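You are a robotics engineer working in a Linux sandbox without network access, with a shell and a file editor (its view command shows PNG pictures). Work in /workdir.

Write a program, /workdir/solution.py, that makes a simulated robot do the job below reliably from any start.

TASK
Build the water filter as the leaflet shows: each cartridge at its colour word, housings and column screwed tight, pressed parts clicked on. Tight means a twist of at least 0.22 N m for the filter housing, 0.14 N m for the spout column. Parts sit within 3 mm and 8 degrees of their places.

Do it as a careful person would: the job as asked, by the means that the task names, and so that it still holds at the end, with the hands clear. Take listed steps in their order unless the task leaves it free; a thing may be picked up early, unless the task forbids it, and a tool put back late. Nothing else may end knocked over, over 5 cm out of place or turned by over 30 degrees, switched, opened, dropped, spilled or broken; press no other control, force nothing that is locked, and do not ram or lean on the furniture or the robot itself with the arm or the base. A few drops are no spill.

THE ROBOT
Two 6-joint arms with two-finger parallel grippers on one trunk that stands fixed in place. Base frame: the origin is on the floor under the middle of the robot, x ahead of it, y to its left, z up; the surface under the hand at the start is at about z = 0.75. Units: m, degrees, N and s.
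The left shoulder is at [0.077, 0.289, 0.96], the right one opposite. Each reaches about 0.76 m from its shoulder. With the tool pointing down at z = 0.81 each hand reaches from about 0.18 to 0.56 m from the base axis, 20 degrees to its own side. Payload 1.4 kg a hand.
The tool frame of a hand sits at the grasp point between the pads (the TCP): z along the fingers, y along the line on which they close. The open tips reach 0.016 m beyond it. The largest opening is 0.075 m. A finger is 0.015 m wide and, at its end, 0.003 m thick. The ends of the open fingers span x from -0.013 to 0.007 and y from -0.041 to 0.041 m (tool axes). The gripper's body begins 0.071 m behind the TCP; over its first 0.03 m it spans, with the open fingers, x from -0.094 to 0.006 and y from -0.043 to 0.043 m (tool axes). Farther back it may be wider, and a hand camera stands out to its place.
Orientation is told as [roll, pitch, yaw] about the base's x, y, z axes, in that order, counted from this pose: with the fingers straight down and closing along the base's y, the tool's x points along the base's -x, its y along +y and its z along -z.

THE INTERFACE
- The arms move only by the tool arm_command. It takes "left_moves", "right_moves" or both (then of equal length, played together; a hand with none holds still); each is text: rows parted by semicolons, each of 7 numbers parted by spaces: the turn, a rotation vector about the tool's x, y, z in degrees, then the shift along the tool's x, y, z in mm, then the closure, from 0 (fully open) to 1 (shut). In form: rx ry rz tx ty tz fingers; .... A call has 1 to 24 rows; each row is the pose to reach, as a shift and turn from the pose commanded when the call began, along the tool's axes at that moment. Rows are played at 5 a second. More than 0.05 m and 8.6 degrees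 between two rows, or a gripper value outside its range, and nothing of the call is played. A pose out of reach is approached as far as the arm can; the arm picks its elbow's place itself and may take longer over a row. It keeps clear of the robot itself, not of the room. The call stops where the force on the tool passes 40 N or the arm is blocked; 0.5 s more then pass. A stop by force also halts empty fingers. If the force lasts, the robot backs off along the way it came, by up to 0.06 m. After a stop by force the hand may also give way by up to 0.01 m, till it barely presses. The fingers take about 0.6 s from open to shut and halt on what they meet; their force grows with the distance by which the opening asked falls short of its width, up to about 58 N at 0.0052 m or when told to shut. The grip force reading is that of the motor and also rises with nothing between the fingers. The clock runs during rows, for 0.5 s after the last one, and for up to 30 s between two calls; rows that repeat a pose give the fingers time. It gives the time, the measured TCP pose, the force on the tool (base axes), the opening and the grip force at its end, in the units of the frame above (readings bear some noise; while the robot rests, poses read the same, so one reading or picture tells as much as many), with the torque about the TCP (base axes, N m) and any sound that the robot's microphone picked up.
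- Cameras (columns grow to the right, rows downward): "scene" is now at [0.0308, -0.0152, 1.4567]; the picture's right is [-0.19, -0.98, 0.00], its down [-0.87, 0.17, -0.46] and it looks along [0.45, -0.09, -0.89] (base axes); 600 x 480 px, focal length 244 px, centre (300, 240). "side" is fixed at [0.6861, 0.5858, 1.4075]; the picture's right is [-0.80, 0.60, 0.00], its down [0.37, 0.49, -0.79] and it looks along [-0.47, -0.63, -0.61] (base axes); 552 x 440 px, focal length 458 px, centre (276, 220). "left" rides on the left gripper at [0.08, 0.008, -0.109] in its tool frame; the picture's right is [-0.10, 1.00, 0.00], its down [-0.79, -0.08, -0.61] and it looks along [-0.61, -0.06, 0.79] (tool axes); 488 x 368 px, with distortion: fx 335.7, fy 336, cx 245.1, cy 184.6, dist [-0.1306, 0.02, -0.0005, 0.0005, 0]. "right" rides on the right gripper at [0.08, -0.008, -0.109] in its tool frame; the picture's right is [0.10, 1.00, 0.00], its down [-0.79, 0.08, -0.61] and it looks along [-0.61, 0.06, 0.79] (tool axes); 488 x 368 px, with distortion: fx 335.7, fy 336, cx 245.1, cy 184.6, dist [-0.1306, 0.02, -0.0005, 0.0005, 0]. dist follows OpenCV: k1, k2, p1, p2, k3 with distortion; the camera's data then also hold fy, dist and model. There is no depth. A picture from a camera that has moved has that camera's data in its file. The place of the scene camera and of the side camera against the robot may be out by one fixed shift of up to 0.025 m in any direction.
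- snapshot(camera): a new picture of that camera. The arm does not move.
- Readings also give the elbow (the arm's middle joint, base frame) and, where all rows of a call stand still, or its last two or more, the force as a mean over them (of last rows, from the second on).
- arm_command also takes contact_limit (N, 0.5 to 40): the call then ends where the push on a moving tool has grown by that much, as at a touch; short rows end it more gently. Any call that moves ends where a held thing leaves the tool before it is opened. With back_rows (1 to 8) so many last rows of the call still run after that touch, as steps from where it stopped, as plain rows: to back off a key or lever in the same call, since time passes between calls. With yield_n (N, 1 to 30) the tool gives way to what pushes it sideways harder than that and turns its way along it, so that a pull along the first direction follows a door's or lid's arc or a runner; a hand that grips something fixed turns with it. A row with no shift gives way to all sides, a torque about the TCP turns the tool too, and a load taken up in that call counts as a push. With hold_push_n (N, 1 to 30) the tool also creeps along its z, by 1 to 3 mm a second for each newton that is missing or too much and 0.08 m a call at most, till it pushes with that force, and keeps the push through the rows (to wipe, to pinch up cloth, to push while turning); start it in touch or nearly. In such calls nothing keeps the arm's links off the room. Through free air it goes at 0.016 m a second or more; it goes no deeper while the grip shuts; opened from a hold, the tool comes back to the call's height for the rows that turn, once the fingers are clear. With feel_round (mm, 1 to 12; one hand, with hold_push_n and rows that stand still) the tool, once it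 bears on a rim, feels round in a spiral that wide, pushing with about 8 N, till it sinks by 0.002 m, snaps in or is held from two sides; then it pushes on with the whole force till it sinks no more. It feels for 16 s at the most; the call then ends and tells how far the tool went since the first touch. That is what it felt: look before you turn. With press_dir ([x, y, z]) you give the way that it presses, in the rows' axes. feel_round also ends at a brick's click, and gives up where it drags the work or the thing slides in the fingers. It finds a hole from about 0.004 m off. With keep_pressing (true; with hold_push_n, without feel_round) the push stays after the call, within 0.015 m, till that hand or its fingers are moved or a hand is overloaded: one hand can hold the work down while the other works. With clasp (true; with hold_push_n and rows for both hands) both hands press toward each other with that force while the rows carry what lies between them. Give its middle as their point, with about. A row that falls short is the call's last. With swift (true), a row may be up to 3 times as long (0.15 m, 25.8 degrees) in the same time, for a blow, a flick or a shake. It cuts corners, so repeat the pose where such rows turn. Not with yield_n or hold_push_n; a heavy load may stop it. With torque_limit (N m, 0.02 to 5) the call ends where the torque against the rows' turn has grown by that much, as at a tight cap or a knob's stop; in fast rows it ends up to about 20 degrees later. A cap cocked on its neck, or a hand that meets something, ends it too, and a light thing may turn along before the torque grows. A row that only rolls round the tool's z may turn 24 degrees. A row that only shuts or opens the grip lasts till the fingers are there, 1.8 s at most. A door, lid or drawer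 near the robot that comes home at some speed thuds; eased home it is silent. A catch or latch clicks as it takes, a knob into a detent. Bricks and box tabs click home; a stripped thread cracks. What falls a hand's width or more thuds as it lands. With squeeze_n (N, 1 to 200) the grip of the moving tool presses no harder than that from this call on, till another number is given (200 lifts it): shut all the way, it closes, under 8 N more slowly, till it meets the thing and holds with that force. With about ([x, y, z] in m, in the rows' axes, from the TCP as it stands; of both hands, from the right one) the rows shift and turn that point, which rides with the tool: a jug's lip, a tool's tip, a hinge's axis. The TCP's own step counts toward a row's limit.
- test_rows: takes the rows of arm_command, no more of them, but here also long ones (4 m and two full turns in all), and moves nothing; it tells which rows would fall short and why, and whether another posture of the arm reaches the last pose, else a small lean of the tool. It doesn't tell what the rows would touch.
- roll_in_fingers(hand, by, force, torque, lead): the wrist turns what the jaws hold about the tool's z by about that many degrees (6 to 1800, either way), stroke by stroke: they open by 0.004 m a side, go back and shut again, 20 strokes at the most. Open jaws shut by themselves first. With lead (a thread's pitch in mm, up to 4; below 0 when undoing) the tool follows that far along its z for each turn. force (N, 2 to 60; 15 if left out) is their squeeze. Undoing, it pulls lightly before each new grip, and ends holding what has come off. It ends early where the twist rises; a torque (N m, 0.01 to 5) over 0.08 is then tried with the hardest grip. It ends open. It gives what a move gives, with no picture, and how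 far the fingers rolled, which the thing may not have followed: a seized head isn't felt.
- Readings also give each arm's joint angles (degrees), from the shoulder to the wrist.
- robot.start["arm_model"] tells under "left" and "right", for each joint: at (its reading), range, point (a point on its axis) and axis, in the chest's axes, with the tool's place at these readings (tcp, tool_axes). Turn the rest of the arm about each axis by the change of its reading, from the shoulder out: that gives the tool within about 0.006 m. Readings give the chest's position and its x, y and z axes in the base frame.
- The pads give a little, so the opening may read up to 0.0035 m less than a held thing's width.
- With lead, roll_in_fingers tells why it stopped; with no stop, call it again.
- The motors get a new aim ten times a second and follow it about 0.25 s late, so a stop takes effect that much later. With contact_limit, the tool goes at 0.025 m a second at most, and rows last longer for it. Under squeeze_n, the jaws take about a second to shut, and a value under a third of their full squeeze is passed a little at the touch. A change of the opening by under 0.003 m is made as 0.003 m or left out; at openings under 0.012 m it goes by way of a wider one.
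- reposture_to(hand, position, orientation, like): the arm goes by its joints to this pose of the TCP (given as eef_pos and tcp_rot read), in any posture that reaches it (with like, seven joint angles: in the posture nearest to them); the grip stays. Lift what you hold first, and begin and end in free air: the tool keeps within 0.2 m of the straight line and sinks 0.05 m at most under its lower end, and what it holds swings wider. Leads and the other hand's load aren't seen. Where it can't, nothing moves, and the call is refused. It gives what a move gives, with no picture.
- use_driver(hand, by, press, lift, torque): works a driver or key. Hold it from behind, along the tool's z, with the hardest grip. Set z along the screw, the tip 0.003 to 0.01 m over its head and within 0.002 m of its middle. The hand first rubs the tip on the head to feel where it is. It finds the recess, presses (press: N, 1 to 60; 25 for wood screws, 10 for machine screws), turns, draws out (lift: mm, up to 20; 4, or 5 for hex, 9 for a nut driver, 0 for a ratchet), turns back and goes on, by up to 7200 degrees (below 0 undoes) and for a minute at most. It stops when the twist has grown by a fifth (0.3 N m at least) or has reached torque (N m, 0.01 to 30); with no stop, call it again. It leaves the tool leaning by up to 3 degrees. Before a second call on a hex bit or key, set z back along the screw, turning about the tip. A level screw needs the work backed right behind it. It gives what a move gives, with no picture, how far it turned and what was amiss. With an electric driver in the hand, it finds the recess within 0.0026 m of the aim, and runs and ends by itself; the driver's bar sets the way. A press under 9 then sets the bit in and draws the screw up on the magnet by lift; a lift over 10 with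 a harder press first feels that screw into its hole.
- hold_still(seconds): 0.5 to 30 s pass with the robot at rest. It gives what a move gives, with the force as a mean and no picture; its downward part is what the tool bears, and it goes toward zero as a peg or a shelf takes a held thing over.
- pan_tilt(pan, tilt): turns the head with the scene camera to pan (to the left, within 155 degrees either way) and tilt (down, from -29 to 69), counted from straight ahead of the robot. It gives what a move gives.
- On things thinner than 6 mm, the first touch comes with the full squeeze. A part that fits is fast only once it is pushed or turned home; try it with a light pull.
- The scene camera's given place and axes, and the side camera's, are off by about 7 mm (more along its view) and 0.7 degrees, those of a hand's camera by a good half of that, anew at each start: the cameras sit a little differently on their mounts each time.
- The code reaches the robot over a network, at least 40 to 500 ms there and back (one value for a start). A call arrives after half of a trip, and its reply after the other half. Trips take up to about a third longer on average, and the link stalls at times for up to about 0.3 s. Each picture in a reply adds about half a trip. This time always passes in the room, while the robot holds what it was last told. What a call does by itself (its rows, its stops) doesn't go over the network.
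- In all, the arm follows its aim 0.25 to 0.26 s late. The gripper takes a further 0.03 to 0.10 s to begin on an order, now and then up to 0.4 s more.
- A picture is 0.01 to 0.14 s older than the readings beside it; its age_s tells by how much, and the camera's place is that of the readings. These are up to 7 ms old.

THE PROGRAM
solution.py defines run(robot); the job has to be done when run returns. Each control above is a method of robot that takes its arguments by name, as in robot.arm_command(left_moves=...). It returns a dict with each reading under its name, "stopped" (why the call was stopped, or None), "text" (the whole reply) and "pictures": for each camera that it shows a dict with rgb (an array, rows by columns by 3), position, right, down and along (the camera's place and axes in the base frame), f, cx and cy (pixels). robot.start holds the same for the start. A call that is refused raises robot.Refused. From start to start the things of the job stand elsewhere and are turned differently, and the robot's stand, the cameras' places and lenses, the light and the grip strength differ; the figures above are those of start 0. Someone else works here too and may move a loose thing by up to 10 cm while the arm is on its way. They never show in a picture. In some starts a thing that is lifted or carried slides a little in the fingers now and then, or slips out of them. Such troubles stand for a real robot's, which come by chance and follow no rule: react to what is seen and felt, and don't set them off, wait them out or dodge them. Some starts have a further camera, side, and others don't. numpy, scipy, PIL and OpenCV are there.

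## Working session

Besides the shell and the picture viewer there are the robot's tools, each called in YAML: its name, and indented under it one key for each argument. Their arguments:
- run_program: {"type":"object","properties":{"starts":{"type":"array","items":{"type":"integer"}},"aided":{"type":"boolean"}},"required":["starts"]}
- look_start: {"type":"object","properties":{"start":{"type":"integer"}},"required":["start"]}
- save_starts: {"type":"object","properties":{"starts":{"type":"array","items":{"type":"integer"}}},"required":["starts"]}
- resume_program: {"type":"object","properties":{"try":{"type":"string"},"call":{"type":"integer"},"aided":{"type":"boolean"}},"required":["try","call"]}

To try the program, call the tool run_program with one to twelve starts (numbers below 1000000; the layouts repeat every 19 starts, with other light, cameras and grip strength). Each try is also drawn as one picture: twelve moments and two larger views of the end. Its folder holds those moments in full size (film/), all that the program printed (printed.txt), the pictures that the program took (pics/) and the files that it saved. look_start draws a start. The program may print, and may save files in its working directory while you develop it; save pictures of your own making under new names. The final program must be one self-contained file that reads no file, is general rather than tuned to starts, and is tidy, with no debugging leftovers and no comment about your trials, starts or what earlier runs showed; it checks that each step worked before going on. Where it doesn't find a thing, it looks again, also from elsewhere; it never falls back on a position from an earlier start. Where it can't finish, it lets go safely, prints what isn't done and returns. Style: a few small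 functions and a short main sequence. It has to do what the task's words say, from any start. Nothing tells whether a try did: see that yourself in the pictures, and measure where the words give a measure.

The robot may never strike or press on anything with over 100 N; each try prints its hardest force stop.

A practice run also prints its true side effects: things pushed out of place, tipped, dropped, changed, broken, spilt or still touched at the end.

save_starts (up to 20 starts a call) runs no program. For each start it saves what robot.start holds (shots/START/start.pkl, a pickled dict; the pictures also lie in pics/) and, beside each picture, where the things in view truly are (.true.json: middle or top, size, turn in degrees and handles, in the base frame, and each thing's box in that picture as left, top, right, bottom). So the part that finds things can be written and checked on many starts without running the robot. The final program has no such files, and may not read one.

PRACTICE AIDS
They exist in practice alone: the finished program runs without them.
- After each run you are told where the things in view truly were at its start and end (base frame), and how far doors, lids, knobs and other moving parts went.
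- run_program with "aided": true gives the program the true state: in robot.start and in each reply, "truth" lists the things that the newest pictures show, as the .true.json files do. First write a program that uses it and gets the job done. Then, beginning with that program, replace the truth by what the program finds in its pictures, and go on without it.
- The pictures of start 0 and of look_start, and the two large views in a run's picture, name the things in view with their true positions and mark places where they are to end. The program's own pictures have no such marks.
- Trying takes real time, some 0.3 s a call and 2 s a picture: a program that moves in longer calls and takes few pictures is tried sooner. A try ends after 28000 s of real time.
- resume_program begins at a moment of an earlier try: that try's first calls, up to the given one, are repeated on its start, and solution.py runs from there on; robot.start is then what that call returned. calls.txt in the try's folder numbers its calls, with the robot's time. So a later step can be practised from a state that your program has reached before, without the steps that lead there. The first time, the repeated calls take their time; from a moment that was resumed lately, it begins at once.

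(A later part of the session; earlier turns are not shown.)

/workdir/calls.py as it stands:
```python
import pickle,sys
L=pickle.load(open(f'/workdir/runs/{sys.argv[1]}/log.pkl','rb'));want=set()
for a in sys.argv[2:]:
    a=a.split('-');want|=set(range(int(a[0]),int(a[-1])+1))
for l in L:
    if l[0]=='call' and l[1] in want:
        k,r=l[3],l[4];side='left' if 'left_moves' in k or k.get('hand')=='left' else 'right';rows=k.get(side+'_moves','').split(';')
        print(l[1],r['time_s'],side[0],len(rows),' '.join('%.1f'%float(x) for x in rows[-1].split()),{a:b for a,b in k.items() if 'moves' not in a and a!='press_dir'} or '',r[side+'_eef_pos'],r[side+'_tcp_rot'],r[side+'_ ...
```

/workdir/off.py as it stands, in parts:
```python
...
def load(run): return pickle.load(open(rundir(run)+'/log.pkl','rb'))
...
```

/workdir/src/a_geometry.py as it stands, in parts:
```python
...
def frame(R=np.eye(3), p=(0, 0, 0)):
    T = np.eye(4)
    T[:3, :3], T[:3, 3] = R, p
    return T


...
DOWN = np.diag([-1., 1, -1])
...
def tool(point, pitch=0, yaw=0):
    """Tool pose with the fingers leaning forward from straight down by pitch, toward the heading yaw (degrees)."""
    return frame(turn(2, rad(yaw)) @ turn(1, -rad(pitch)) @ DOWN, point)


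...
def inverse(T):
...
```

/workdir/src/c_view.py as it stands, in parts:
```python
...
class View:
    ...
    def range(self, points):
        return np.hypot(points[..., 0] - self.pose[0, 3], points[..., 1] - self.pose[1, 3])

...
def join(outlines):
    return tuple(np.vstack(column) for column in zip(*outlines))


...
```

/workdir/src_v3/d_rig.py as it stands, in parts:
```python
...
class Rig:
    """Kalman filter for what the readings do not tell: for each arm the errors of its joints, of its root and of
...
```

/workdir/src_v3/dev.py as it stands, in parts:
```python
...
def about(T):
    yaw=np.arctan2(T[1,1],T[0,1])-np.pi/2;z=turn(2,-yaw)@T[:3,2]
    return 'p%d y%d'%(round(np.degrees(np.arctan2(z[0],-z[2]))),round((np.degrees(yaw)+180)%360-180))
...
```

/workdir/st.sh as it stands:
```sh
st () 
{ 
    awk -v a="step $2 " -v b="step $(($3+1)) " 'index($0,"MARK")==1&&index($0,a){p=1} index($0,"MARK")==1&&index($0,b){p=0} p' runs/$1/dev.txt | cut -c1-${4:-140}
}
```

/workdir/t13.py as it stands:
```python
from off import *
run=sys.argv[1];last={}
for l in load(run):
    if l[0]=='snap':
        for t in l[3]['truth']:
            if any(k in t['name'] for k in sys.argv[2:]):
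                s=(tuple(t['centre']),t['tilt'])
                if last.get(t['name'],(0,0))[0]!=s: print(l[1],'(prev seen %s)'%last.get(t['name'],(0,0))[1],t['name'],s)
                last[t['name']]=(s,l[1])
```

View /workdir/runs/025_start111/film.png

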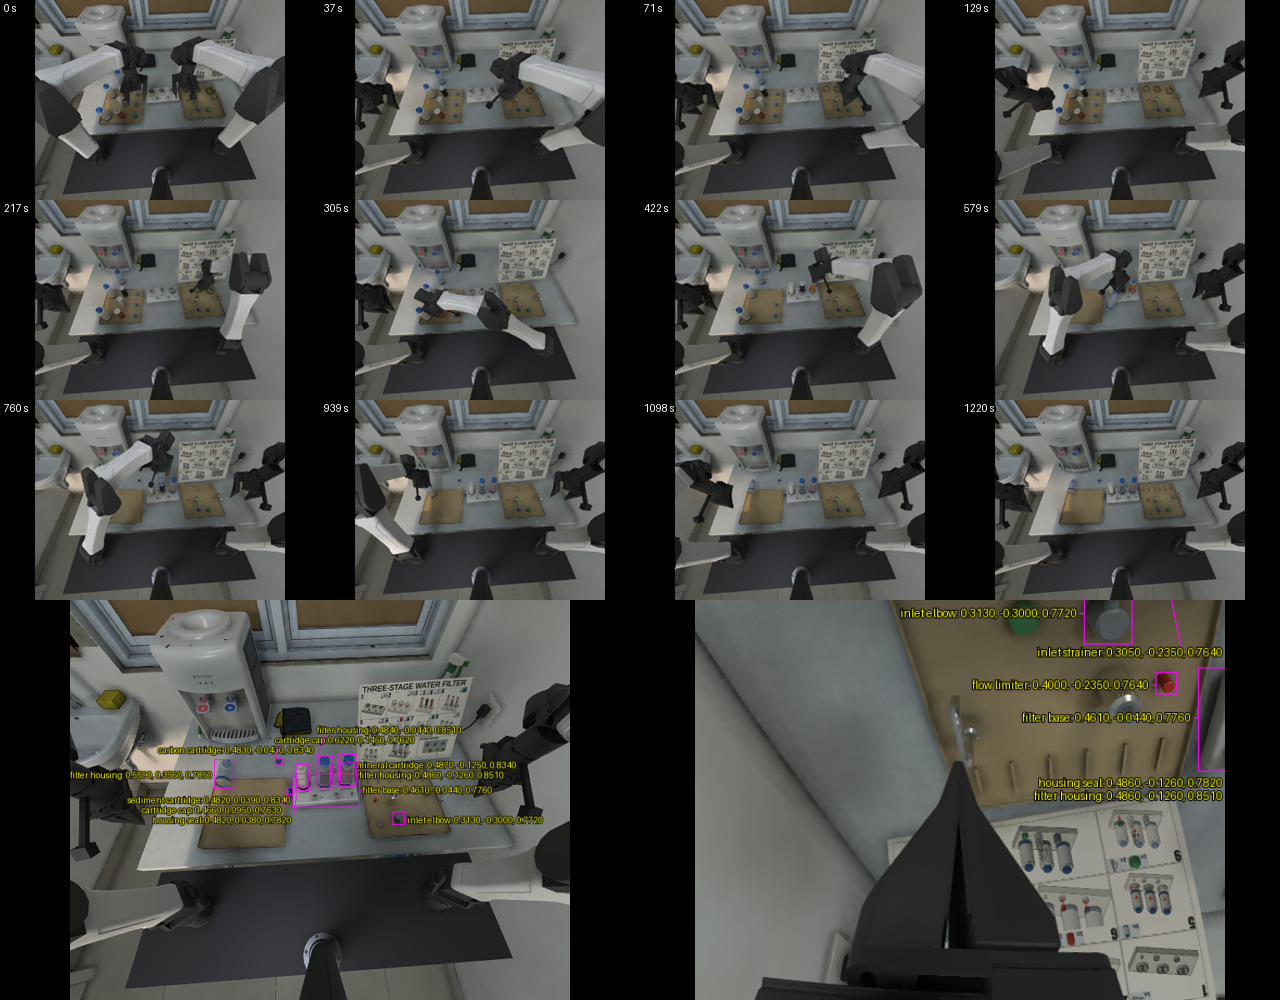

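```bash
cd /workdir && python3 off.py 025_start111 371,376,386,404,482,492,508,518 4 1 && cat > t16.py <<'E'
# truth of things near the hand at snapshots
from off import *
ns=set()
for a in sys.argv[2].split(','): a=a.split('-');ns|=set(range(int(a[0]),int(a[-1])+1))
for l in load(sys.argv[1]):
    if l[0]=='snap' and l[1] in ns:
        d=l[3];rig=Rig();rig.x=d['x'];G=rig.tool(l[2],d['q'])
        print(l[1],l[2][0],about(G),(G[:3,3]*1000).round(),'w%.1f'%(d['width']*1000),[(t['name'][-9:],t['centre'],t['tilt'],t['yaw'],t['foot_top_z']) for t in d['truth'] if norm(t['centre']-G[:3,3])<float(sys.argv[4]) and sys.argv[3] in t['name']])
E
python3 t16.py 025_start111 371,376,381,386,404,477,482,487,492,503,508,513,518 "filter housing" .1; python3 calls.py 025_start111 372-376 478-482 504-508
```

```text
[371, 376, 386, 404, 482, 492, 508, 518]
371 l p34 y21 [483. 340. 837.] w69.5 [('r housing', [0.487, 0.348, 0.82], 0, -2.0, [0.754, 0.887])]
376 l p34 y-25 [470. -44. 992.] w52.5 [('r housing', [0.48, -0.038, 0.947], 2, -39.0, [0.88, 1.015])]
381 l p34 y-25 [471. -48. 991.] w52.5 [('r housing', [0.482, -0.041, 0.947], 2, -39.0, [0.88, 1.015])]
386 l p34 y-2 [618. 281. 864.] w52.5 [('r housing', [0.62, 0.289, 0.818], 3, -14.0, [0.75, 0.886])]
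404 l p33 y-25 [468. -44. 983.] w52.4 [('r housing', [0.483, -0.041, 0.964], 1, -35.0, [0.897, 1.031])]
477 l p27 y13 [305. 353. 838.] w70.2 [('r housing', [0.307, 0.354, 0.82], 0, -2.0, [0.754, 0.887])]
482 l p26 y-18 [470.  36. 983.] w52.4 [('r housing', [0.476, 0.042, 0.939], 2, -29.0, [0.871, 1.007])]
487 l p28 y-33 [474.  37. 996.] w52.4 [('r housing', [0.479, 0.041, 0.953], 4, -44.0, [0.884, 1.021])]
492 l p28 y6 [491. 345. 866.] w52.2 [('r housing', [0.492, 0.35, 0.822], 4, -5.0, [0.754, 0.891])]
503 l p41 y6 [495. 343. 837.] w70.0 [('r housing', [0.497, 0.349, 0.82], 0, -6.0, [0.754, 0.887])]
508 l p43 y-48 [475.  32. 998.] w52.4 [('r housing', [0.483, 0.036, 0.948], 3, -59.0, [0.879, 1.016])]
513 l p42 y12 [468.  35. 997.] w52.2 [('r housing', [0.476, 0.041, 0.946], 2, 1.0, [0.878, 1.014])]
518 l p45 y6 [496. 348. 874.] w52.2 [('r housing', [0.487, 0.35, 0.825], 15, -6.0, [0.752, 0.899])]
372 710.8 l 3 1.2 -1.6 0.4 -15.6 -2.6 -9.5 0.1  [0.4855, 0.3464, 0.8352] [-2.6, -33.0, 25.3] [-0.1, -0.6, -0.2] 0.0695 0.1 
373 712.6 l 3 0.0 -0.0 0.0 0.0 0.0 -0.0 1.0 {'squeeze_n': 35} [0.4856, 0.3479, 0.8354] [-2.6, -33.0, 25.2] [0.0, -0.4, 0.2] 0.053 31.2 
374 714.8 l 6 -0.0 0.1 0.0 -17.7 -0.8 -29.2 1.0  [0.4833, 0.3477, 0.8662] [-2.5, -32.9, 25.2] [-0.7, -0.2, -1.2] 0.0525 29.0 
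375 720.3 l 24 26.3 2.3 38.3 78.9 -356.8 -179.8 1.0  [0.4784, -0.0361, 0.9954] [-3.3, -33.5, -20.5] [5.0, -3.0, 4.2] 0.0525 28.8 
478 917.1 l 3 0.8 -1.9 0.7 -11.3 -1.1 -9.4 0.1  [0.3077, 0.3535, 0.8405] [-2.4, -27.3, 17.0] [-0.2, -0.8, -0.9] 0.0702 0.1 
479 919.0 l 3 0.0 -0.0 0.0 -0.0 -0.0 0.0 1.0 {'squeeze_n': 35} [0.3076, 0.3544, 0.8409] [-2.4, -27.4, 17.0] [-0.2, -0.6, -0.8] 0.0519 32.1 
480 920.8 l 6 0.1 -1.0 0.0 -19.2 -1.5 -33.4 1.0  [0.3085, 0.3539, 0.876] [-2.4, -27.5, 17.0] [-0.5, 0.1, -2.1] 0.0524 30.0 
481 926.1 l 23 14.5 1.7 26.1 -117.2 -351.5 -54.8 1.0  [0.4767, 0.0432, 0.9847] [-2.0, -25.7, -13.3] [2.5, -0.2, -0.4] 0.0524 30.3 
504 954.5 l 2 0.8 -0.7 0.0 -7.3 -1.1 -7.7 0.1  [0.4947, 0.3479, 0.8339] [-3.4, -40.2, 10.4] [1.7, -0.8, -1.4] 0.07 0.1 
505 956.4 l 3 0.0 -0.0 -0.0 -0.0 -0.0 0.0 1.0 {'squeeze_n': 35} [0.4947, 0.3487, 0.8339] [-3.6, -40.2, 10.6] [0.8, 0.6, 0.4] 0.052 31.5 
506 958.2 l 6 0.0 -1.0 0.0 -30.1 -1.7 -25.1 1.0  [0.4968, 0.3496, 0.8644] [-3.6, -39.8, 10.7] [0.6, -1.0, -1.4] 0.052 31.0 
507 963.1 l 21 35.7 3.4 40.4 -9.0 -304.5 -114.2 1.0  [0.4799, 0.0393, 0.9992] [-3.5, -43.5, -43.2] [0.8, -1.7, 3.9] 0.0524 31.8 
```

View /workdir/v/a.png

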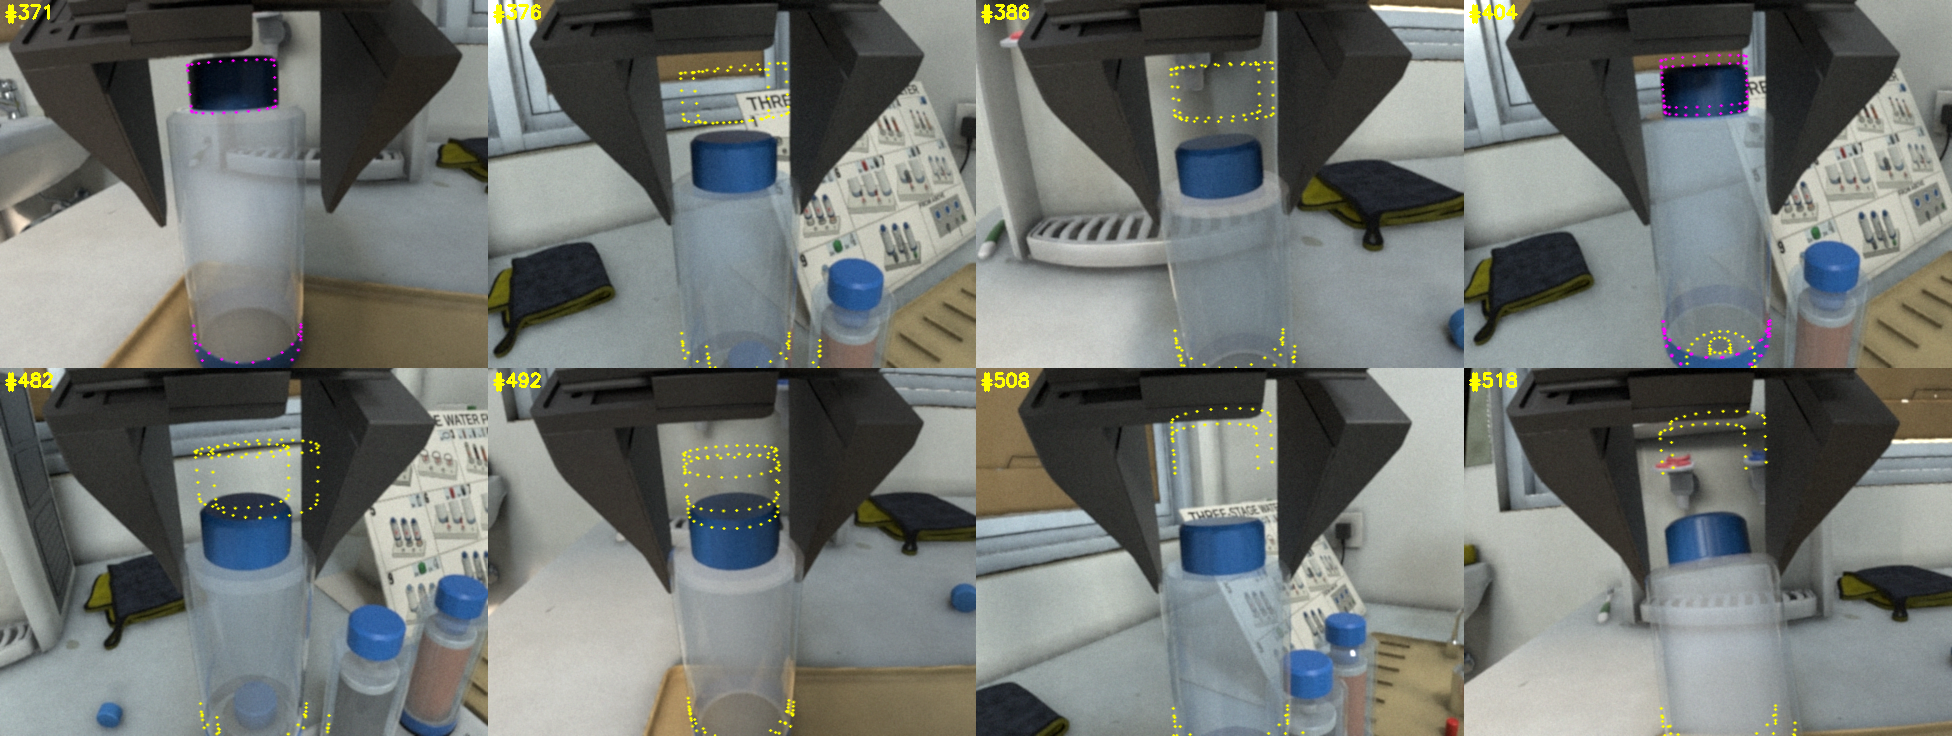

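```bash
cd /workdir && . ./st.sh; st 025_start107 2 2 | head -40;  st 025_start107 4 5 | grep -v peck; python3 t13.py 025_start107 sediment; st 025_start107 5 5 | grep peck | awk '{printf "%s ",$NF}'
```

```text
MARK 104 t=225 step 2 seal cpu 48
  plan seal [ 532. -326.  759.] 1.0 right direct p10 y-78 p10 y32 level 0
    #107 fit seal  q 0.73 seen 0.90 [ 2.   0.4 -0.1] [-3.2 -2.   1.9] z 760.6
   at grasp [ 0.   0.  -0.1  0.2 -0.2 -1.2]
   width 3.8 of 4.3
   #111 242s  stopped in row 3 (right hand): the held thing left the tool; the commanded pose is now the 
  MISHAP stopped in row 3 (right hand): the held thing left the tool; the commanded pose is now the measured one
  found seal 0.29 [ 528. -322.  759.] 0
  plan seal [ 528. -322.  759.] 1.0 right direct p10 y-78 p10 y32 level 0
    #129 fit seal  q 0.71 seen 0.88 [12.8  4.8 -0.7] [-1.1 -1.1  1.3] z 760.0
  plan seal [ 527. -323.  760.] 0.9 right direct p10 y72 p20 y32 level 0
    #132 fit seal  q 0.66 seen 0.97 [ 0.6 -1.6  0.1] [ 0.3  1.8 -0.4] z 759.6
   at grasp [-0.4 -0.   0.2  1.   1.4  1.4]
   width 3.5 of 4.3
   lag 3.1
    #138 fit seal held q 0.67 seen 0.78 [-1.4  2.7  0. ] [-1.6 -0.1  0.9] z 813.6
    #138 fit seal held q 0.66 seen 0.78 [-1.6  3.2  2.9] [-2.3 -0.4  1.4] z 814.1
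    base True [ 0.3 -0.8 -0.4]
    release [-0.3 -0.2  0.   0.1 -1.   5.1]
    truth (17, [0.777, 0.804])
    base True [-0.   0.1  0.3]
    seal flat 0.36 hang 0.96 135
    pinch left p20 y-44
    width 9.2 [ 0.4  0.4 -0.   1.1 -2.3 -0.9] (16, [0.777, 0.803])
    width 8.3 [-0.   1.2  0.1  0.3 -1.2 -6.6] (3, [0.78, 0.788])
    base True [ 0.3 -1.  -1. ]
    seal flat 0.94 hang 0.60 195
MARK 168 t=360 step 4 orange cartridge cpu 54
  plan orange cartridge [424. 350. 754.] 0.6 left direct p34 y8 p34 y-44 level 50
    #171 fit orange ca  q 0.43 seen 0.77 [0.1 0.1 0. ] [ 0.5 -0.4 -1.4] z 752.3
    #174 fit orange ca  q 0.42 seen 0.88 [ 0.3  0.2 -0. ] [-2.5  0.2  0.1] z 753.8
   at grasp [ 0.   0.1 -0.1  0.6 -0.1 -0.1]
   width 37.2 of 38.0
   lag 3.1
    #180 fit orange ca held q 0.66 seen 0.57 [0.9 0.5 0. ] [0.6 0.4 1.6] z 808.2
    #180 fit orange ca held q 0.65 seen 0.57 [ 0.9  0.5 -0.1] [0.7 0.4 1.6] z 808.2
    base False [0. 0. 0.]
    base True [ 0.1  0.1 -0.3]
    #184 fit orange ca held q 0.65 seen 0.57 [0.  0.1 0. ] [ 0.1 -0.1 -0.1] z 806.4
    #184 fit orange ca held q 0.65 seen 0.57 [-0.   0.1  0.1] [ 0.1 -0.1 -0.1] z 806.4
    base False [-0. -0.  0.]
    lowered [ 0.1 -0.2 -0.2  1.8 -0.2  0.8]
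    pushed [ 0.  -0.4  0.   2.5 -1.6 -0.8]
    base False [-0. -0.  0.]
    #208 fit orange ca  q 0.35 seen 0.87 [-0.7 -0.9  0. ] [ 0.4  0.2 -1.8] z 778.2
MARK 208 t=430 step 5 black cartridge cpu 56
  plan black cartridge [426. 169. 754.] 0.2 left direct p27 y-20 p27 y-38 level 50
    #210 fit black car  q 0.48 seen 0.77 [0.  0.2 0. ] [-0.4 -0.6 -0.6] z 753.1
    #213 fit black car  q 0.59 seen 0.83 [ 0.   0.2 -0. ] [-1.7 -0.2 -0.5] z 753.2
   at grasp [ 0.3  0.3 -0.1  0.6  0.2  1.1]
   width 37.0 of 38.0
   lag 2.2
    #217 fit black car held q 0.38 seen 0.60 [-0.2  0.4 -0. ] [-0.5 -0.6 -1.7] z 808.6
    #217 fit black car held q 0.35 seen 0.63 [-0.4  1.5  0.4] [-0.7 -0.4 -2.1] z 808.2
    base True [-0.1  1.1 -1.2]
  MISHAP the black cartridge did not go in
    #262 fit black car held q 0.31 seen 0.55 [ 0.2  0.4 -0. ] [0.2 0.4 0.8] z 824.0
    #262 fit black car held q 0.27 seen 0.72 [-0.5  3.6  0.1] [-2.6 15.2 -2.2] z 820.9
    base True [-0.  -1.4  0.7]
  MISHAP the black cartridge did not go in
    #304 fit black car held q 0.28 seen 0.69 [-0.9 -0.8  0. ] [ 1.1 -0.2 -1.9] z 778.3
    #304 fit black car held q 0.31 seen 0.60 [-0.4  2.9  0. ] [-0.5 -0.3 -1.1] z 779.2
   put down [ 3.7 -4.   1.2 20.9 21.6 23. ]
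  plan black cartridge [439. 374. 754.] 0.5 left direct p27 y11 p27 y-8 level 50
    #310 fit black car  q 0.54 seen 0.75 [-0.   0.2 -0. ] [-17.3   1.4  -0.2] z 753.5
  plan black cartridge [422. 375. 753.] 0.5 left direct p27 y12 p27 y-8 level 50
    #312 fit black car  q 0.48 seen 0.79 [ 0.   0.2 -0. ] [0.3 0.1 0.4] z 754.1
    #315 fit black car  q 0.67 seen 0.83 [ 0.2  0.2 -0. ] [-1.8 -0.4  1.1] z 754.8
   at grasp [-0.1 -0.1 -0.3 -1.6 -0.1  2.4]
   width 36.7 of 38.0
   lag 1.7
    #320 fit black car held q 0.34 seen 0.54 [-0.2  0.7  0. ] [-0.2 -0.3 -0.7] z 800.7
    #320 fit black car held q 0.53 seen 0.70 [-0.8  1.6  1.1] [-6.9 -0.2 -2.8] z 798.6
    base True [0.1 1.2 0.6]
  MISHAP the black cartridge did not go in
    #369 fit black car held q 0.62 seen 0.70 [ 0.6 -1.5  0. ] [ 1.8 -6.8 -0.8] z 807.6
    #369 fit black car held q 0.62 seen 0.70 [ 0.6 -1.5  0.4] [ 1.8 -6.8 -0.9] z 807.6
    base True [ 0.  -0.4  0.1]
    lowered [-0.1 -0.1 -0.2  0.3  1.2  0.4]
    pushed [-0.3  0.  -0.3  1.1 -0.8 -1.1]
    base False [0. 0. 0.]
    #377 fit black car  q 0.37 seen 0.90 [-0.2 -0.2  0.1] [ 1.2  0.  -2.1] z 777.9
3 (prev seen 0) sediment cartridge ((0.424, 0.25, 0.808), 0)
304 (prev seen 262) sediment cartridge ((0.366, 0.309, 0.773), 90)
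310 (prev seen 304) sediment cartridge ((0.384, 0.312, 0.773), 90)
-4.2 -4.0 -4.0 -4.1 -3.9 -4.1 -4.1 -3.4 -3.6 -3.2 -3.1 -3.0 -3.4 -3.2 -2.1 -2.1 -2.0 -1.8 -1.5 -2.1 1.0 6.5 
```

```bash
cd /workdir && python3 off.py 025_start107 180,184,213,217,262,304,320,369 4 1; python3 t16.py 025_start107 213,217,262,304,315,320,369 "carbon" .1; python3 t16.py 025_start107 174,180,184 "mineral" .1; python3 calls.py 025_start107 108-112 214-217 302-304
```

```text
[180, 184, 213, 217, 262, 304, 320, 369]
213 l p27 y-20 [420. 170. 819.] w55.2 [('cartridge', [0.425, 0.16, 0.808], 0, -90.0, [0.754, 0.862])]
217 l p27 y-39 [477. -30. 877.] w37.0 [('cartridge', [0.477, -0.042, 0.839], 1, -114.0, [0.785, 0.894])]
262 l p26 y-68 [473. -24. 892.] w37.0 [('cartridge', [0.47, -0.037, 0.855], 0, -145.0, [0.801, 0.909])]
304 l p29 y9 [415. 368. 847.] w36.8 [('cartridge', [0.423, 0.362, 0.809], 4, -68.0, [0.753, 0.865])]
315 l p27 y12 [419. 374. 821.] w54.7 [('cartridge', [0.423, 0.366, 0.808], 0, -70.0, [0.754, 0.862])]
320 l p27 y-8 [480. -34. 868.] w36.5 [('cartridge', [0.477, -0.042, 0.852], 0, -88.0, [0.798, 0.906])]
369 l p28 y-83 [481. -34. 878.] w36.5 [('cartridge', [0.476, -0.046, 0.861], 1, -164.0, [0.807, 0.916])]
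174 l p34 y8 [419. 347. 818.] w55.2 [('cartridge', [0.424, 0.34, 0.808], 0, -90.0, [0.754, 0.862])]
180 l p33 y-44 [ 474. -108.  875.] w37.2 [('cartridge', [0.473, -0.12, 0.864], 2, -142.0, [0.809, 0.918])]
184 l p33 y-44 [ 477. -104.  873.] w37.2 [('cartridge', [0.476, -0.117, 0.861], 1, -142.0, [0.807, 0.916])]
108 236.6 r 2 1.5 -0.7 -1.6 2.0 2.1 5.6 0.7  [0.4925, -0.3338, 0.7877] [-4.8, -9.7, -77.0] [-2.3, 0.5, -0.2] 0.022 0.0 
109 238.0 r 4 0.3 -0.2 0.7 2.3 -0.8 13.7 0.7  [0.4938, -0.3348, 0.7799] [-4.8, -10.1, -77.3] [-0.7, 0.3, 0.4] 0.022 0.0 
110 241.0 r 7 0.0 0.0 0.0 -0.0 0.0 0.0 1.0 {'squeeze_n': 8} [0.4941, -0.3356, 0.7782] [-4.9, -10.4, -77.5] [-0.3, 0.1, 2.5] 0.0038 10.8 
111 242.1 r 5 -1.7 -0.5 0.4 -9.6 3.6 -39.4 1.0  [0.4948, -0.3364, 0.7952] [-5.1, -10.6, -77.4] [0.2, 0.0, -1.4] 0.0 39.7 stopped in row 3 (right hand): the held thing left the tool;
112 243.2 r 2 0.0 0.0 0.1 -0.5 -0.2 0.1 1.0  [0.4952, -0.3372, 0.7946] [-5.0, -10.7, -77.5] [-0.5, -0.3, -0.6] 0.0 39.4 
214 439.5 l 3 -0.0 -0.0 0.0 0.0 -0.0 0.0 1.0 {'squeeze_n': 30} [0.4209, 0.1576, 0.8225] [-1.4, -28.2, -16.6] [0.7, 0.1, 0.9] 0.037 26.4 
215 441.4 l 6 0.1 -1.6 -0.0 -28.5 -0.9 -41.0 1.0  [0.4176, 0.1591, 0.8553] [-1.2, -27.5, -16.7] [0.7, 0.4, -2.2] 0.037 27.0 
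216 444.9 l 14 9.8 1.8 17.2 -93.3 -181.6 43.3 1.0  [0.4704, -0.0457, 0.8843] [-1.8, -28.6, -35.6] [1.7, -0.7, 0.0] 0.037 30.1 
302 592.3 l 24 -36.6 0.2 -68.0 324.3 104.3 -185.8 1.0  [0.407, 0.3567, 0.8881] [4.8, -26.4, 9.5] [0.8, 0.9, 0.5] 0.0368 29.6 
303 593.5 l 3 0.0 -0.0 -0.0 21.5 0.5 39.6 1.0  [0.4191, 0.3613, 0.8496] [4.7, -30.3, 9.6] [0.3, -1.0, 5.7] 0.0368 29.9 
```

View /workdir/v/a.png

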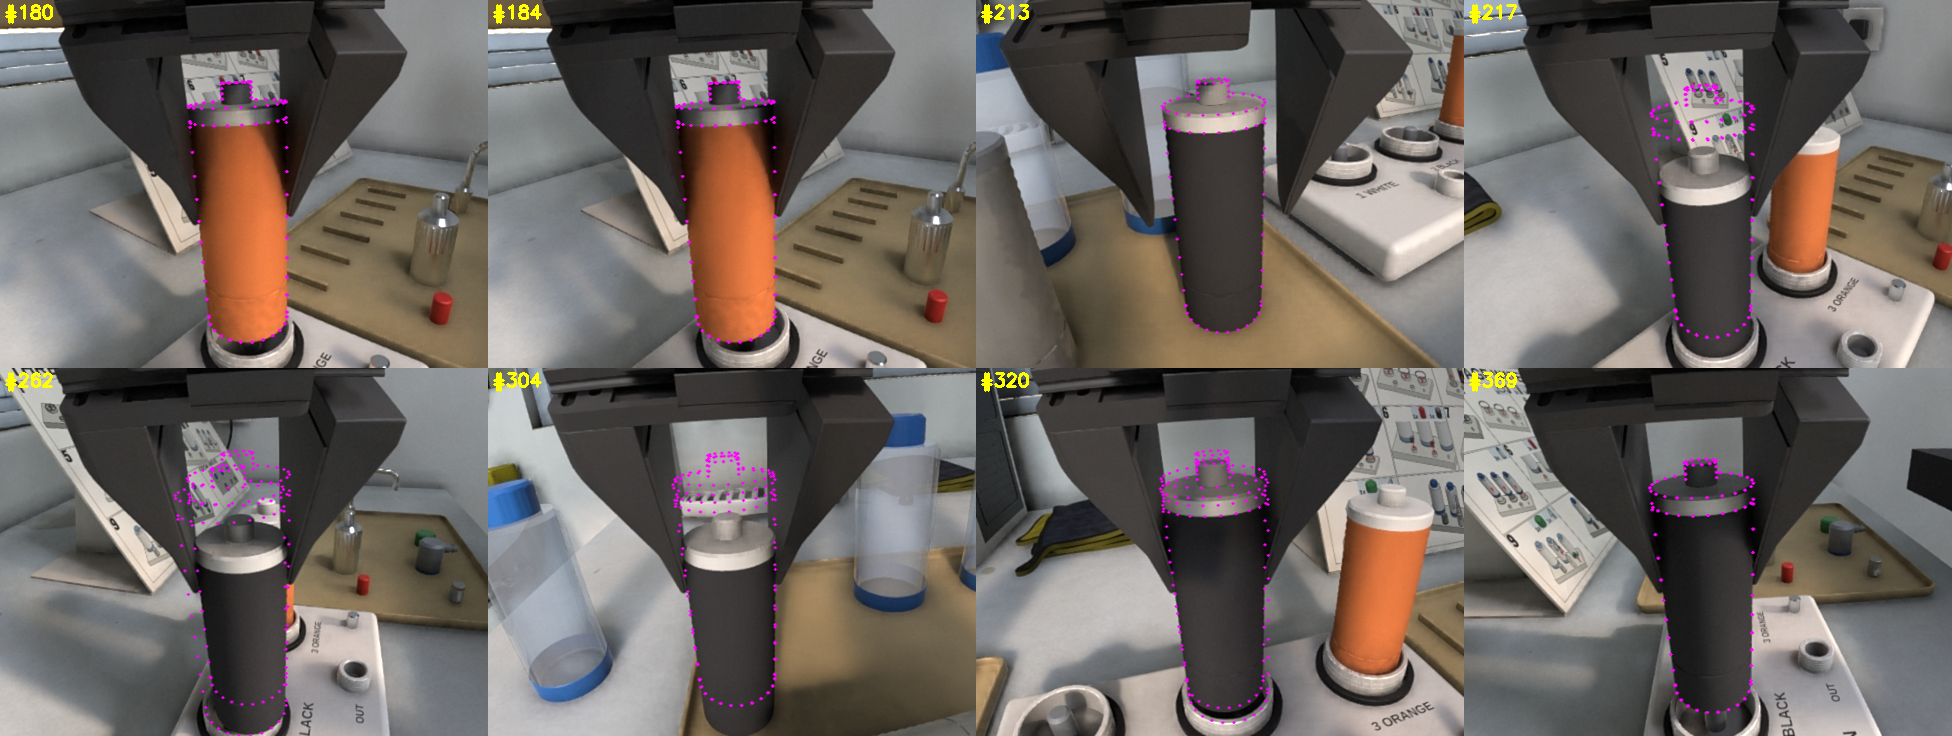

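```bash
cd /workdir && cat > t17.py <<'E'
from off import *
TN={'housing':'filter housing','orange cartridge':'mineral','black cartridge':'carbon','white cartridge':'sediment','cap':'cartridge cap','limiter':'limiter','strainer':'strainer','column':'column','seal':'seal','elbow':'elbow'}
def G_of(r,s,rig): return rig.tool(s,inverse(inv(Rig.ROOT[s])@frame(Rotation.from_euler('xyz',r[s+'_tcp_rot'],degrees=True).as_matrix()@DOWN,r[s+'_eef_pos'])))
for run in sys.argv[1:]:
    L=[l for l in load(run) if l[0] in('call','snap')];out=[]
    for i,l in enumerate(L):
        if l[0]=='call' and l[3].get('squeeze_n') in (8,20,30,35,40,50):
            s='left' if 'left_moves' in l[3] else 'right'
            a=[x for x in L[:i] if x[0]=='snap'][-1][3];b=next((x for x in L[i:] if x[0]=='snap'),None)
            if not b or not a['fits'] or len(b[3]['fits'])<1 or b[1]-l[1]>8: continue
            kind=a['fits'][-1][0];n=b[1];b=b[3]
            if kind not in TN or b['fits'][0][0]!=kind: continue
            rig=Rig();rig.x=a['x'];G0=G_of(l[4],s,rig);rig.x=b['x'];G1=rig.tool(s,b['q'])
            f=lambda d,G:min((t for t in d['truth'] if TN[kind] in t['name']),key=lambda t:norm(t['centre']-G[:3,3]),default=None)
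            t0,t1=f(a,G0),f(b,G1)
            if not t0 or not t1 or norm(t1['centre']-G1[:3,3])>.12: continue
            d=(inv(G1)@[*t1['centre'],1]-inv(G0)@[*t0['centre'],1])[:3];d=G1[:3,:3]@d*1000
            rose=(L[i+1][4][s+'_eef_pos'][2]-l[4][s+'_eef_pos'][2])*1000
            out.append('%s#%d %.0f%s%s'%(kind[:3],n,d[2],' t%d'%t1['tilt'] if t1['tilt']>3 else '',' (rose %.0f)'%rose if d[2]<-5 else ''))
    print(run,' | '.join(out))
E
python3 t17.py $(cd runs; ls -d 025* 024_start58 024_start61 024_start65 024_start66 024_start68 023_start38 023_start45)
```

```text
023_start38 sea#91 -1 | hou#117 1
023_start45 sea#91 -1 | hou#111 1 | hou#253 0
024_start58 sea#90 2 | sea#110 -0 | sea#125 2 | sea#196 1
024_start61 sea#88 1 | sea#110 0 | sea#125 3 t6
024_start65 sea#102 1 | sea#131 1 | sea#167 2
024_start66 sea#87 1 | sea#107 2 | sea#127 1
024_start68 sea#87 3 t4 | sea#110 6 t4 | sea#137 4
025_start100 sea#87 2 | sea#110 2 | sea#131 2 | whi#153 1 | bla#171 0 | ora#190 -1 | cap#210 1 | cap#252 -0 | cap#289 0 | hou#306 -0 | hou#381 1 | hou#465 0 | hou#540 -1 | str#622 1 | lim#643 -1 | elb#665 1 | elb#679 0
025_start102 sea#101 3 t4 | sea#128 -1 | sea#165 2 | ora#188 1 | bla#211 3 | whi#229 1 | whi#253 2 | cap#314 1 | cap#332 1 | cap#350 2 | hou#379 1 | hou#453 3 | hou#467 0 | hou#547 0
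025_start106 sea#89 1 | sea#103 1 | sea#139 3 | ora#155 -0 | bla#177 1 | whi#215 2
025_start107 sea#89 -5 t12 (rose 23) | sea#138 2 | sea#161 -3 t10 | ora#180 3 | bla#217 -26 (rose 33) | bla#320 -3
025_start111 sea#88 0 | sea#109 0 t11 | sea#134 6 | ora#148 2 | bla#169 2 | whi#187 2 | cap#210 4 | cap#230 1 | cap#266 2 | hou#312 1 | hou#376 -27 (rose 31) | hou#404 1 | hou#482 -19 (rose 35) | hou#508 -33 (rose 30)
025_start97 sea#87 1 | sea#108 1 | sea#130 -0 t8 | ora#158 2 | bla#175 1 | whi#194 -1 | cap#212 2 | cap#283 1 | cap#303 2 | cap#329 -1 | hou#348 2 | hou#414 -3 | hou#493 -2 | str#566 1 | lim#585 1 | elb#603 2
```

```bash
cd /workdir && . ./st.sh; st 025_start102 1 2 | head -50; st 025_start102 6 7 | grep -v peck; st 025_start102 10 12 | grep -vE "static|stroke "
```

```text
MARK 78 t=145 step 1 seal cpu 42
  plan seal [ 621. -346.  759.] 1.2 right direct p27 y-65 p27 y8 level 0
    #81 fit seal  q 0.61 seen 1.00 [ 7.2 -9.5  0.4] [-2.6  0.8  1.1] z 759.8
   at grasp [  1.9   0.7   0.3  19.6 -23.8   9. ]
   width 0.0 of 4.3
  MISHAP the fingers missed the seal
  plan seal [ 603. -434.  759.] 1.0 right direct p27 y-74 p27 y8 level 0
    #94 fit seal  q 0.64 seen 0.89 [-0.1 -0.6  0. ] [-3.7  2.8  3.3] z 762.0
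   at grasp [ 0.1  0.   0.   0.7 -0.4  0.3]
   width 2.9 of 4.3
   lag 0.6
    #101 fit seal held q 0.65 seen 0.75 [1.  2.2 0.7] [-2.8 -1.6  3.8] z 816.7
    #101 fit seal held q 0.67 seen 0.75 [0.5 1.9 1.1] [-3.2 -1.8  4. ] z 816.9
    base True [ 0.3 -0.6 -0.4]
    release [ 0.3  0.4 -0.2 -1.1  0.8  4.7]
    truth (21, [0.776, 0.808])
    base True [-0.   0.4  0.6]
    seal flat 0.22 hang 0.91 120
    pinch right p34 y-58
    width 9.0 [ 0.3 -0.5 -0.5 -0.1 -1.8  1.4] (16, [0.777, 0.803])
    width 0.4 [  0.3  -0.2  -0.4 -11.1  -1.5 -17. ] (16, [0.777, 0.803])
    base True [-0.3  0.4 -0. ]
    seal flat 0.53 hang 0.95 120
    pinch right p34 y-58
    width 7.6 [ 0.3 -0.  -0.5 -1.  -1.8 -1.2] (2, [0.78, 0.787])
    width 7.6 [ 1.4  1.5 -0.1 -1.5 -6.2 -7.4] (2, [0.783, 0.789])
    base True [-1.2 -0.2 -3.4]
    seal flat 0.94 hang 0.55 240
MARK 120 t=262 step 2 seal cpu 45
  plan seal [ 619. -346.  760.] 3.8 right direct p30 y-50 p41 y17 level 0
    #122 fit seal  q 0.60 seen 1.00 [ 1.5 -1.4  0.2] [-2.2  1.2  1. ] z 760.8
   at grasp [ 0.2  0.3 -0.3  2.7 -2.1  0.6]
   width 3.6 of 4.3
   lag 5.5
    #128 fit seal held q 0.69 seen 0.72 [ 0.2 -0.1  0.1] [-2.7 -2.7 -0. ] z 814.7
    #128 fit seal held q 0.72 seen 0.72 [ 0.5 -0.6  2.2] [-5.9 -5.2  1.2] z 815.9
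    base True [-0.1  0.4 -0.1]
    release [-0.1  0.  -0.1 -0.6 -0.2  4.9]
    truth (23, [0.778, 0.808])
    base True [-0.  -0.3  0.5]
    seal flat 0.07 hang 0.65 120
    pinch right p34 y-45
    width 10.4 [ 0.2 -0.1 -1.6  0.5 -2.   1. ] (18, [0.78, 0.803])
    width 2.2 [  0.8   0.1  -1.   -6.1  -2.8 -10.1] (16, [0.777, 0.803])
    base True [-0.3  0.6 -0.3]
    seal flat 0.26 hang 0.95 75
    pinch right p34 y75
   ROUTE margin -25.0 [array([ 0.6, -0.1,  0.9]), array([ 0.6, -0.2,  0.9]), array([ 0.6, -0.2,  0.8])]
    width 10.8 [-0.3  0.   0.5  2.3  1.4  0.8] (16, [0.777, 0.803])
    width 0.0 [  0.3   0.    0.2 -13.4  -1.8 -19.4] (16, [0.777, 0.803])
MARK 219 t=476 step 6 white cartridge cpu 54
  plan white cartridge [486. 166. 754.] 1.3 left direct p41 y-17 p41 y-36 level 50
    #222 fit white car  q 0.40 seen 0.74 [ 0.  -0.1 -0. ] [-0.5 -0.3 -1.4] z 752.3
    #225 fit white car  q 0.06 seen 0.87 [0.1 0.1 0. ] [-0.2 -0.5 -0.8] z 752.9
   at grasp [ 0.2  0.2  0.1  2.7 -0.8  0.8]
   width 36.7 of 38.0
   lag 2.7
    #229 fit white car held q 0.07 seen 0.58 [ 0.4  0.7 -0. ] [-0.   0.3  1.6] z 808.4
    #229 fit white car held q 0.36 seen 0.62 [ 2.4 -1.8  2.7] [-13.5   2.2   1.2] z 808.0
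    base True [ 0.1  0.7 -0.6]
  MISHAP the white cartridge could not be brought to its place
  MISHAP the white cartridge could not be brought to its place
    #237 fit white car held q 0.29 seen 0.62 [-0.4  1.   0. ] [-1.9  0.2  0.1] z 770.9
    #237 fit white car held q 0.33 seen 0.62 [ 0.3 -0.  -2.4] [10.6 -6.   0.6] z 771.5
   put down [ 0.  -0.3  0.   2.2 -0.2  0.2]
  plan white cartridge [480.  77. 753.] 0.3 right direct p27 y42 p27 y11 level 50
    #244 fit white car  q 0.54 seen 0.83 [-0.1  0.  -0. ] [16.2  1.  -1.8] z 751.9
  plan white cartridge [496.  78. 752.] 0.7 right direct p34 y41 p34 y11 level 50
    #246 fit white car  q 0.52 seen 0.79 [-0.1  0.2 -0. ] [ 2.6 -0.1 -0.4] z 753.3
    #249 fit white car  q 0.64 seen 0.83 [0.2 0.3 0. ] [-2.1 -1.2 -0.8] z 752.9
   at grasp [ 0.  -0.2  0.  -2.4  0.3  2.1]
   width 36.7 of 38.0
   lag 8.0
    #253 fit white car held q 0.49 seen 0.54 [-0.   1.6 -0. ] [ 0.5  0.2 -0.9] z 810.3
    #253 fit white car held q 0.62 seen 0.47 [-0.2  0.5 -0.6] [-0.7 -0.1  0.7] z 812.0
    base False [-0.  0.  0.]
    base True [-0.1 -0.5 -0.6]
    #257 fit white car held q 0.44 seen 0.54 [ 0.2  0.6 -0. ] [ 0.1  0.2 -0.2] z 810.1
    #257 fit white car held q 0.56 seen 0.61 [-1.8  2.8 -2.2] [-0.5 -0.5 -0.3] z 810.0
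    base False [0. 0. 0.]
    lowered [-0.1  0.2 -0.1  0.1 -0.  -2. ]
    pushed [-0.1  0.2 -0.2 -0.3  0.4 -2.6]
    base False [0. 0. 0.]
    #285 fit white car  q 0.49 seen 0.91 [ 0.1 -0.3 -0.1] [0.8 0.3 0. ] z 780.0
MARK 285 t=589 step 7 cap cpu 57
  plan cap [381.  88. 754.] 0.0 right direct p20 y50 p20 y8 level 4
    #287 fit cap  q 0.00 seen 1.00 [0. 0. 0.] [-1.4 -6.3  0. ] z 753.7
    #289 fit cap  q 0.00 seen 1.00 [0. 0. 0.] [0. 0. 0.] z 753.7
    #291 fit cap  q 0.00 seen 1.00 [0. 0. 0.] [ 12. -14.   0.] z 753.7
    #293 fit cap  q 0.00 seen 1.00 [0. 0. 0.] [0. 0. 0.] z 753.7
  NOT THERE
  found cap 0.59 [437.  96. 754.] 0
  plan cap [437.  96. 754.] 0.0 right direct p20 y46 p20 y8 level 4
    #307 fit cap  q 0.66 seen 1.00 [-0.  -0.1  0. ] [-0.2 -2.   0.1] z 753.8
    #310 fit cap  q 0.69 seen 1.00 [ 0.  -0.1  0. ] [ 1.3 -0.4 -0.2] z 753.5
   at grasp [-0.   0.3 -0.1  0.6  1.8  1.9]
   width 22.0 of 23.6
   lag 7.2
    #314 fit cap held q 0.48 seen 0.45 [ 0.2 -0.2 -0. ] [ 0.7  0.  -0.3] z 896.4
    #314 fit cap held q 0.58 seen 0.44 [7.9 3.4 0.2] [-2.6  1.2  2.2] z 898.9
    base True [0.1 0.3 1.3]
    #314 fit orange ca  q 0.39 seen 0.66 [ 0. -0. -0.] [ 1.   0.8 -0.3] z 779.7
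    lowered [ 0.  -0.2 -0.1  0.7 -0.8 -0.9]
    pushed [ 0.  -0.1  0.1  0.5  0.8 -2.1]
    base False [-0.  0.  0.]
    #322 fit cap  q 0.75 seen 1.00 [0.  0.3 0.1] [ 0.2  1.2 -1. ] z 879.0
MARK 369 t=737 step 10 housing cpu 63
  plan housing [580.  70. 754.] 2.7 right direct p48 y35 p48 y38 level 69
    #372 fit housing  q 0.52 seen 0.60 [ 0.  0. -0.] [-0.1 -0.7 -0.8] z 752.9
    #375 fit housing  q 0.36 seen 0.30 [0.1 0.  0. ] [-1.   0.3  2. ] z 755.7
   at grasp [ 0.1  0.1  0.2  0.9 -0.1  2.7]
   width 52.6 of 53.0
   lag 11.3
    #379 fit housing held q 0.37 seen 0.28 [1.6 0.2 0. ] [-1.4  0.5  0.2] z 903.6
    #379 fit housing held q 0.26 seen 0.26 [ 1.1  0.8 -0.1] [-2.5 -1.   1.4] z 904.9
    base False [0. 0. 0.]
    #379 fit orange ca  q 0.00 seen 0.00 [0. 0. 0.] [0. 0. 0.] z 780.0
    base True [-0.  -1.9 -1.4]
    #383 fit housing held q 0.09 seen 0.28 [ 1.6 -0.4  0. ] [-0.1  0.2 -0.4] z 900.4
    #383 fit housing held q 0.09 seen 0.26 [ 1.3 -0.6  0.1] [-0.7 -0.7  0.3] z 901.1
  MISHAP the housing does not lie well in the fingers
    #388 fit housing held q 0.26 seen 0.28 [-0.2  0.1  0. ] [-0.5 -0.4  0.4] z 903.2
    #388 fit housing held q 0.30 seen 0.26 [-0.9  0.8  0.3] [-2.1 -1.5  1.6] z 904.4
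    base False [0. 0. 0.]
    #388 fit orange ca  q 0.00 seen 0.00 [0. 0. 0.] [0. 0. 0.] z 780.0
    base True [-0.   0.1  0. ]
    #392 fit housing held q 0.27 seen 0.28 [-0. -0.  0.] [-0.3 -0.1  0.4] z 902.1
    #392 fit housing held q 0.30 seen 0.26 [-0.9  0.6  0.3] [-1.7 -1.3  1.6] z 903.3
    base False [ 0. -0. -0.]
    #392 fit orange ca  q 0.00 seen 0.00 [ 0.  0. -0.] [0. 0. 0.] z 780.0
     peck tries 1 miss [-0.2  0.3] depth -1.6
    thread height 11.3 lift 2.0
  strokes right p34 y69 120 level 118
    base True [-0.1  0.9  1.5]
    #404 fit housing  q 0.50 seen 0.60 [-0.1 -0.2 -0. ] [ 1.   0.  -1.5] z 791.5
    base False [-0. -0. -0.]
    #442 fit housing  q 0.53 seen 0.60 [ 0.3 -0.7  0. ] [ 0.2  0.1 -0.4] z 783.6
MARK 442 t=893 step 11 housing cpu 66
  plan housing [586. 226. 754.] 11.8 left RELAY p27 y-8 p27 y-28 level 69
    #445 fit housing  q 0.54 seen 0.60 [ 0.  0. -0.] [ 2.  -1.4 -2.4] z 751.3
    #448 fit housing  q 0.36 seen 0.62 [ 0.  0. -0.] [ 0.2 -0.3 -0.6] z 753.1
   at grasp [ 0.1  0.1  0.1  0.5 -0.7  0. ]
   width 52.9 of 53.0
   lag 8.3
    #453 fit housing held q 0.45 seen 0.59 [ 0.3 -0.1 -0. ] [ 0.4 -0.4  2.1] z 776.1
    #453 fit housing held q 0.45 seen 0.60 [ 0.6 -0.  -3.8] [ 1.  -0.1  2. ] z 776.0
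   put down [ 0.4  0.4 -0.1 -2.1  0.8  0.3]
  plan housing [477.  80. 753.] 5.6 right direct p41 y42 p41 y32 level 118
    #460 fit housing  q 0.50 seen 0.60 [ 0.   0.1 -0. ] [ 0.1  3.6 -0.6] z 753.1
    #463 fit housing  q 0.18 seen 0.60 [-0.1  0.   0. ] [-2.2 -2.4  1.5] z 755.2
   at grasp [-0.  -0.   0.  -1.5 -0.8  1.6]
   width 32.8 of 33.6
   lag 8.3
    #467 fit housing held q 0.24 seen 0.34 [-0.6  2.2  0. ] [-6.1 -5.3  1.6] z 904.5
    #467 fit housing held q 0.35 seen 0.38 [-1.5 11.7  0.4] [-20.5 -16.6   0.9] z 903.7
    base False [-0. -0. -0.]
    #467 fit black car  q 0.00 seen 0.00 [ 0.  0. -0.] [0. 0. 0.] z 780.0
    base True [ 0.1 -0.7 -1.5]
    #471 fit housing held q 0.26 seen 0.38 [ 0.6 -0.3  0. ] [0.3 1.9 0.1] z 899.8
    #471 fit housing held q 0.25 seen 0.34 [ 1.5 -8.2  0.7] [10.   9.7  3.7] z 903.3
    base False [-0.  0.  0.]
    #471 fit black car  q 0.00 seen 0.00 [ 0.  0. -0.] [0. 0. 0.] z 780.0
     peck tries 8 miss [-1.6  1. ] depth 4.3
    thread height 4.0 lift 1.6
  strokes right p41 y77 120 level 118
    base False [-0.  0.  0.]
    #490 fit housing  q 0.18 seen 0.57 [ 0. -0. -0.] [ 0.  -0.2 -0.9] z 792.1
  MISHAP the housing was not seen on its thread
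  strokes right p41 y77 120 level 118
    base False [-0.  0.  0.]
    #497 fit housing  q 0.24 seen 0.60 [ 0. -0.  0.] [-0.1 -0.1  0.5] z 793.5
    base False [-0.  0.  0.]
    #536 fit housing  q 0.49 seen 0.60 [-0.3 -0.9 -0. ] [ 0.3 -0.1  0.5] z 784.5
MARK 536 t=1088 step 12 housing cpu 71
  plan housing [702. 245. 754.] 3.8 left direct p55 y-5 p55 y-6 level 69
    #539 fit housing  q 0.28 seen 0.60 [0. 0. 0.] [-1.3 -2.7 -1.9] z 751.8
    #542 fit housing  q 0.32 seen 0.32 [ 0. -0. -0.] [ 2.9 -0.7  0.4] z 754.1
   at grasp [ 0.2  0.1  0.  -1.4 -0.9  1.2]
   width 52.9 of 53.0
   lag 13.0
    #547 fit housing held q 0.35 seen 0.15 [ 0.3  0.7 -0. ] [-0.4  0.4  0.4] z 899.4
    #547 fit housing held q 0.46 seen 0.11 [1.1 1.6 0.1] [-1.   2.3  0.1] z 899.1
    base False [-0.  0.  0.]
    #547 fit white car  q 0.00 seen 0.00 [ 0.  0. -0.] [0. 0. 0.] z 780.0
    base False [-0.  0.  0.]
    base False [-0.  0.  0.]
    base False [-0.  0.  0.]
  find_base left False [ 0.4 -0.2] True
    base True [-0.   0.1  0. ]
    #557 fit housing held q 0.32 seen 0.15 [ 0.1  0.4 -0. ] [-0.9  0.3  0.6] z 901.9
    #557 fit housing held q 0.33 seen 0.40 [-0.1 -5.3 -0. ] [17.4 -3.1 -0.7] z 900.5
    base False [-0.  0. -0.]
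    #557 fit white car  q 0.00 seen 0.00 [ 0.  0. -0.] [0. 0. 0.] z 780.0
     peck tries 5 miss [-1.6 -0.2] depth -3.4
     peck tries 7 miss [1.9 0.3] depth -3.0
    thread height 12.4 lift 3.4
  strokes right p41 y76 100 level 118
    base False [-0.  0. -0.]
    #582 fit housing  q 0.07 seen 0.60 [ 0. -0.  0.] [0.2 0.  1.8] z 794.8
  MISHAP the housing was not seen on its thread
  strokes right p41 y76 100 level 118
    base False [-0.  0. -0.]
    #588 fit housing  q 0.08 seen 0.60 [ 0. -0.  0.] [0.2 0.  1. ] z 794.0
  MISHAP the housing was not seen on its thread
  strokes right p41 y76 100 level 118
    base False [-0.  0. -0.]
    #594 fit housing  q 0.08 seen 0.60 [ 0.1 -0.1  0. ] [0.5 0.2 1.1] z 794.1
  MISHAP the housing was not seen on its thread
  strokes right p41 y76 100 level 118
    base False [-0.  0. -0.]
    #600 fit housing  q 0.09 seen 0.60 [ 0.  -0.2  0. ] [0.7 0.1 1.6] z 794.6
  MISHAP the housing was not seen on its thread
  strokes right p41 y76 100 level 118
    base False [-0.  0. -0.]
    #606 fit housing  q 0.07 seen 0.60 [ 0.  -0.1  0. ] [0.4 0.  1.8] z 794.8
  MISHAP the housing was not seen on its thread
  strokes right p41 y76 100 level 118
    base False [-0.  0. -0.]
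    #612 fit housing  q 0.10 seen 0.60 [-0.  -0.2  0. ] [ 0.8 -0.   1.6] z 794.6
  MISHAP the housing was not seen on its thread
END 618 t=1227 cpu 79
```

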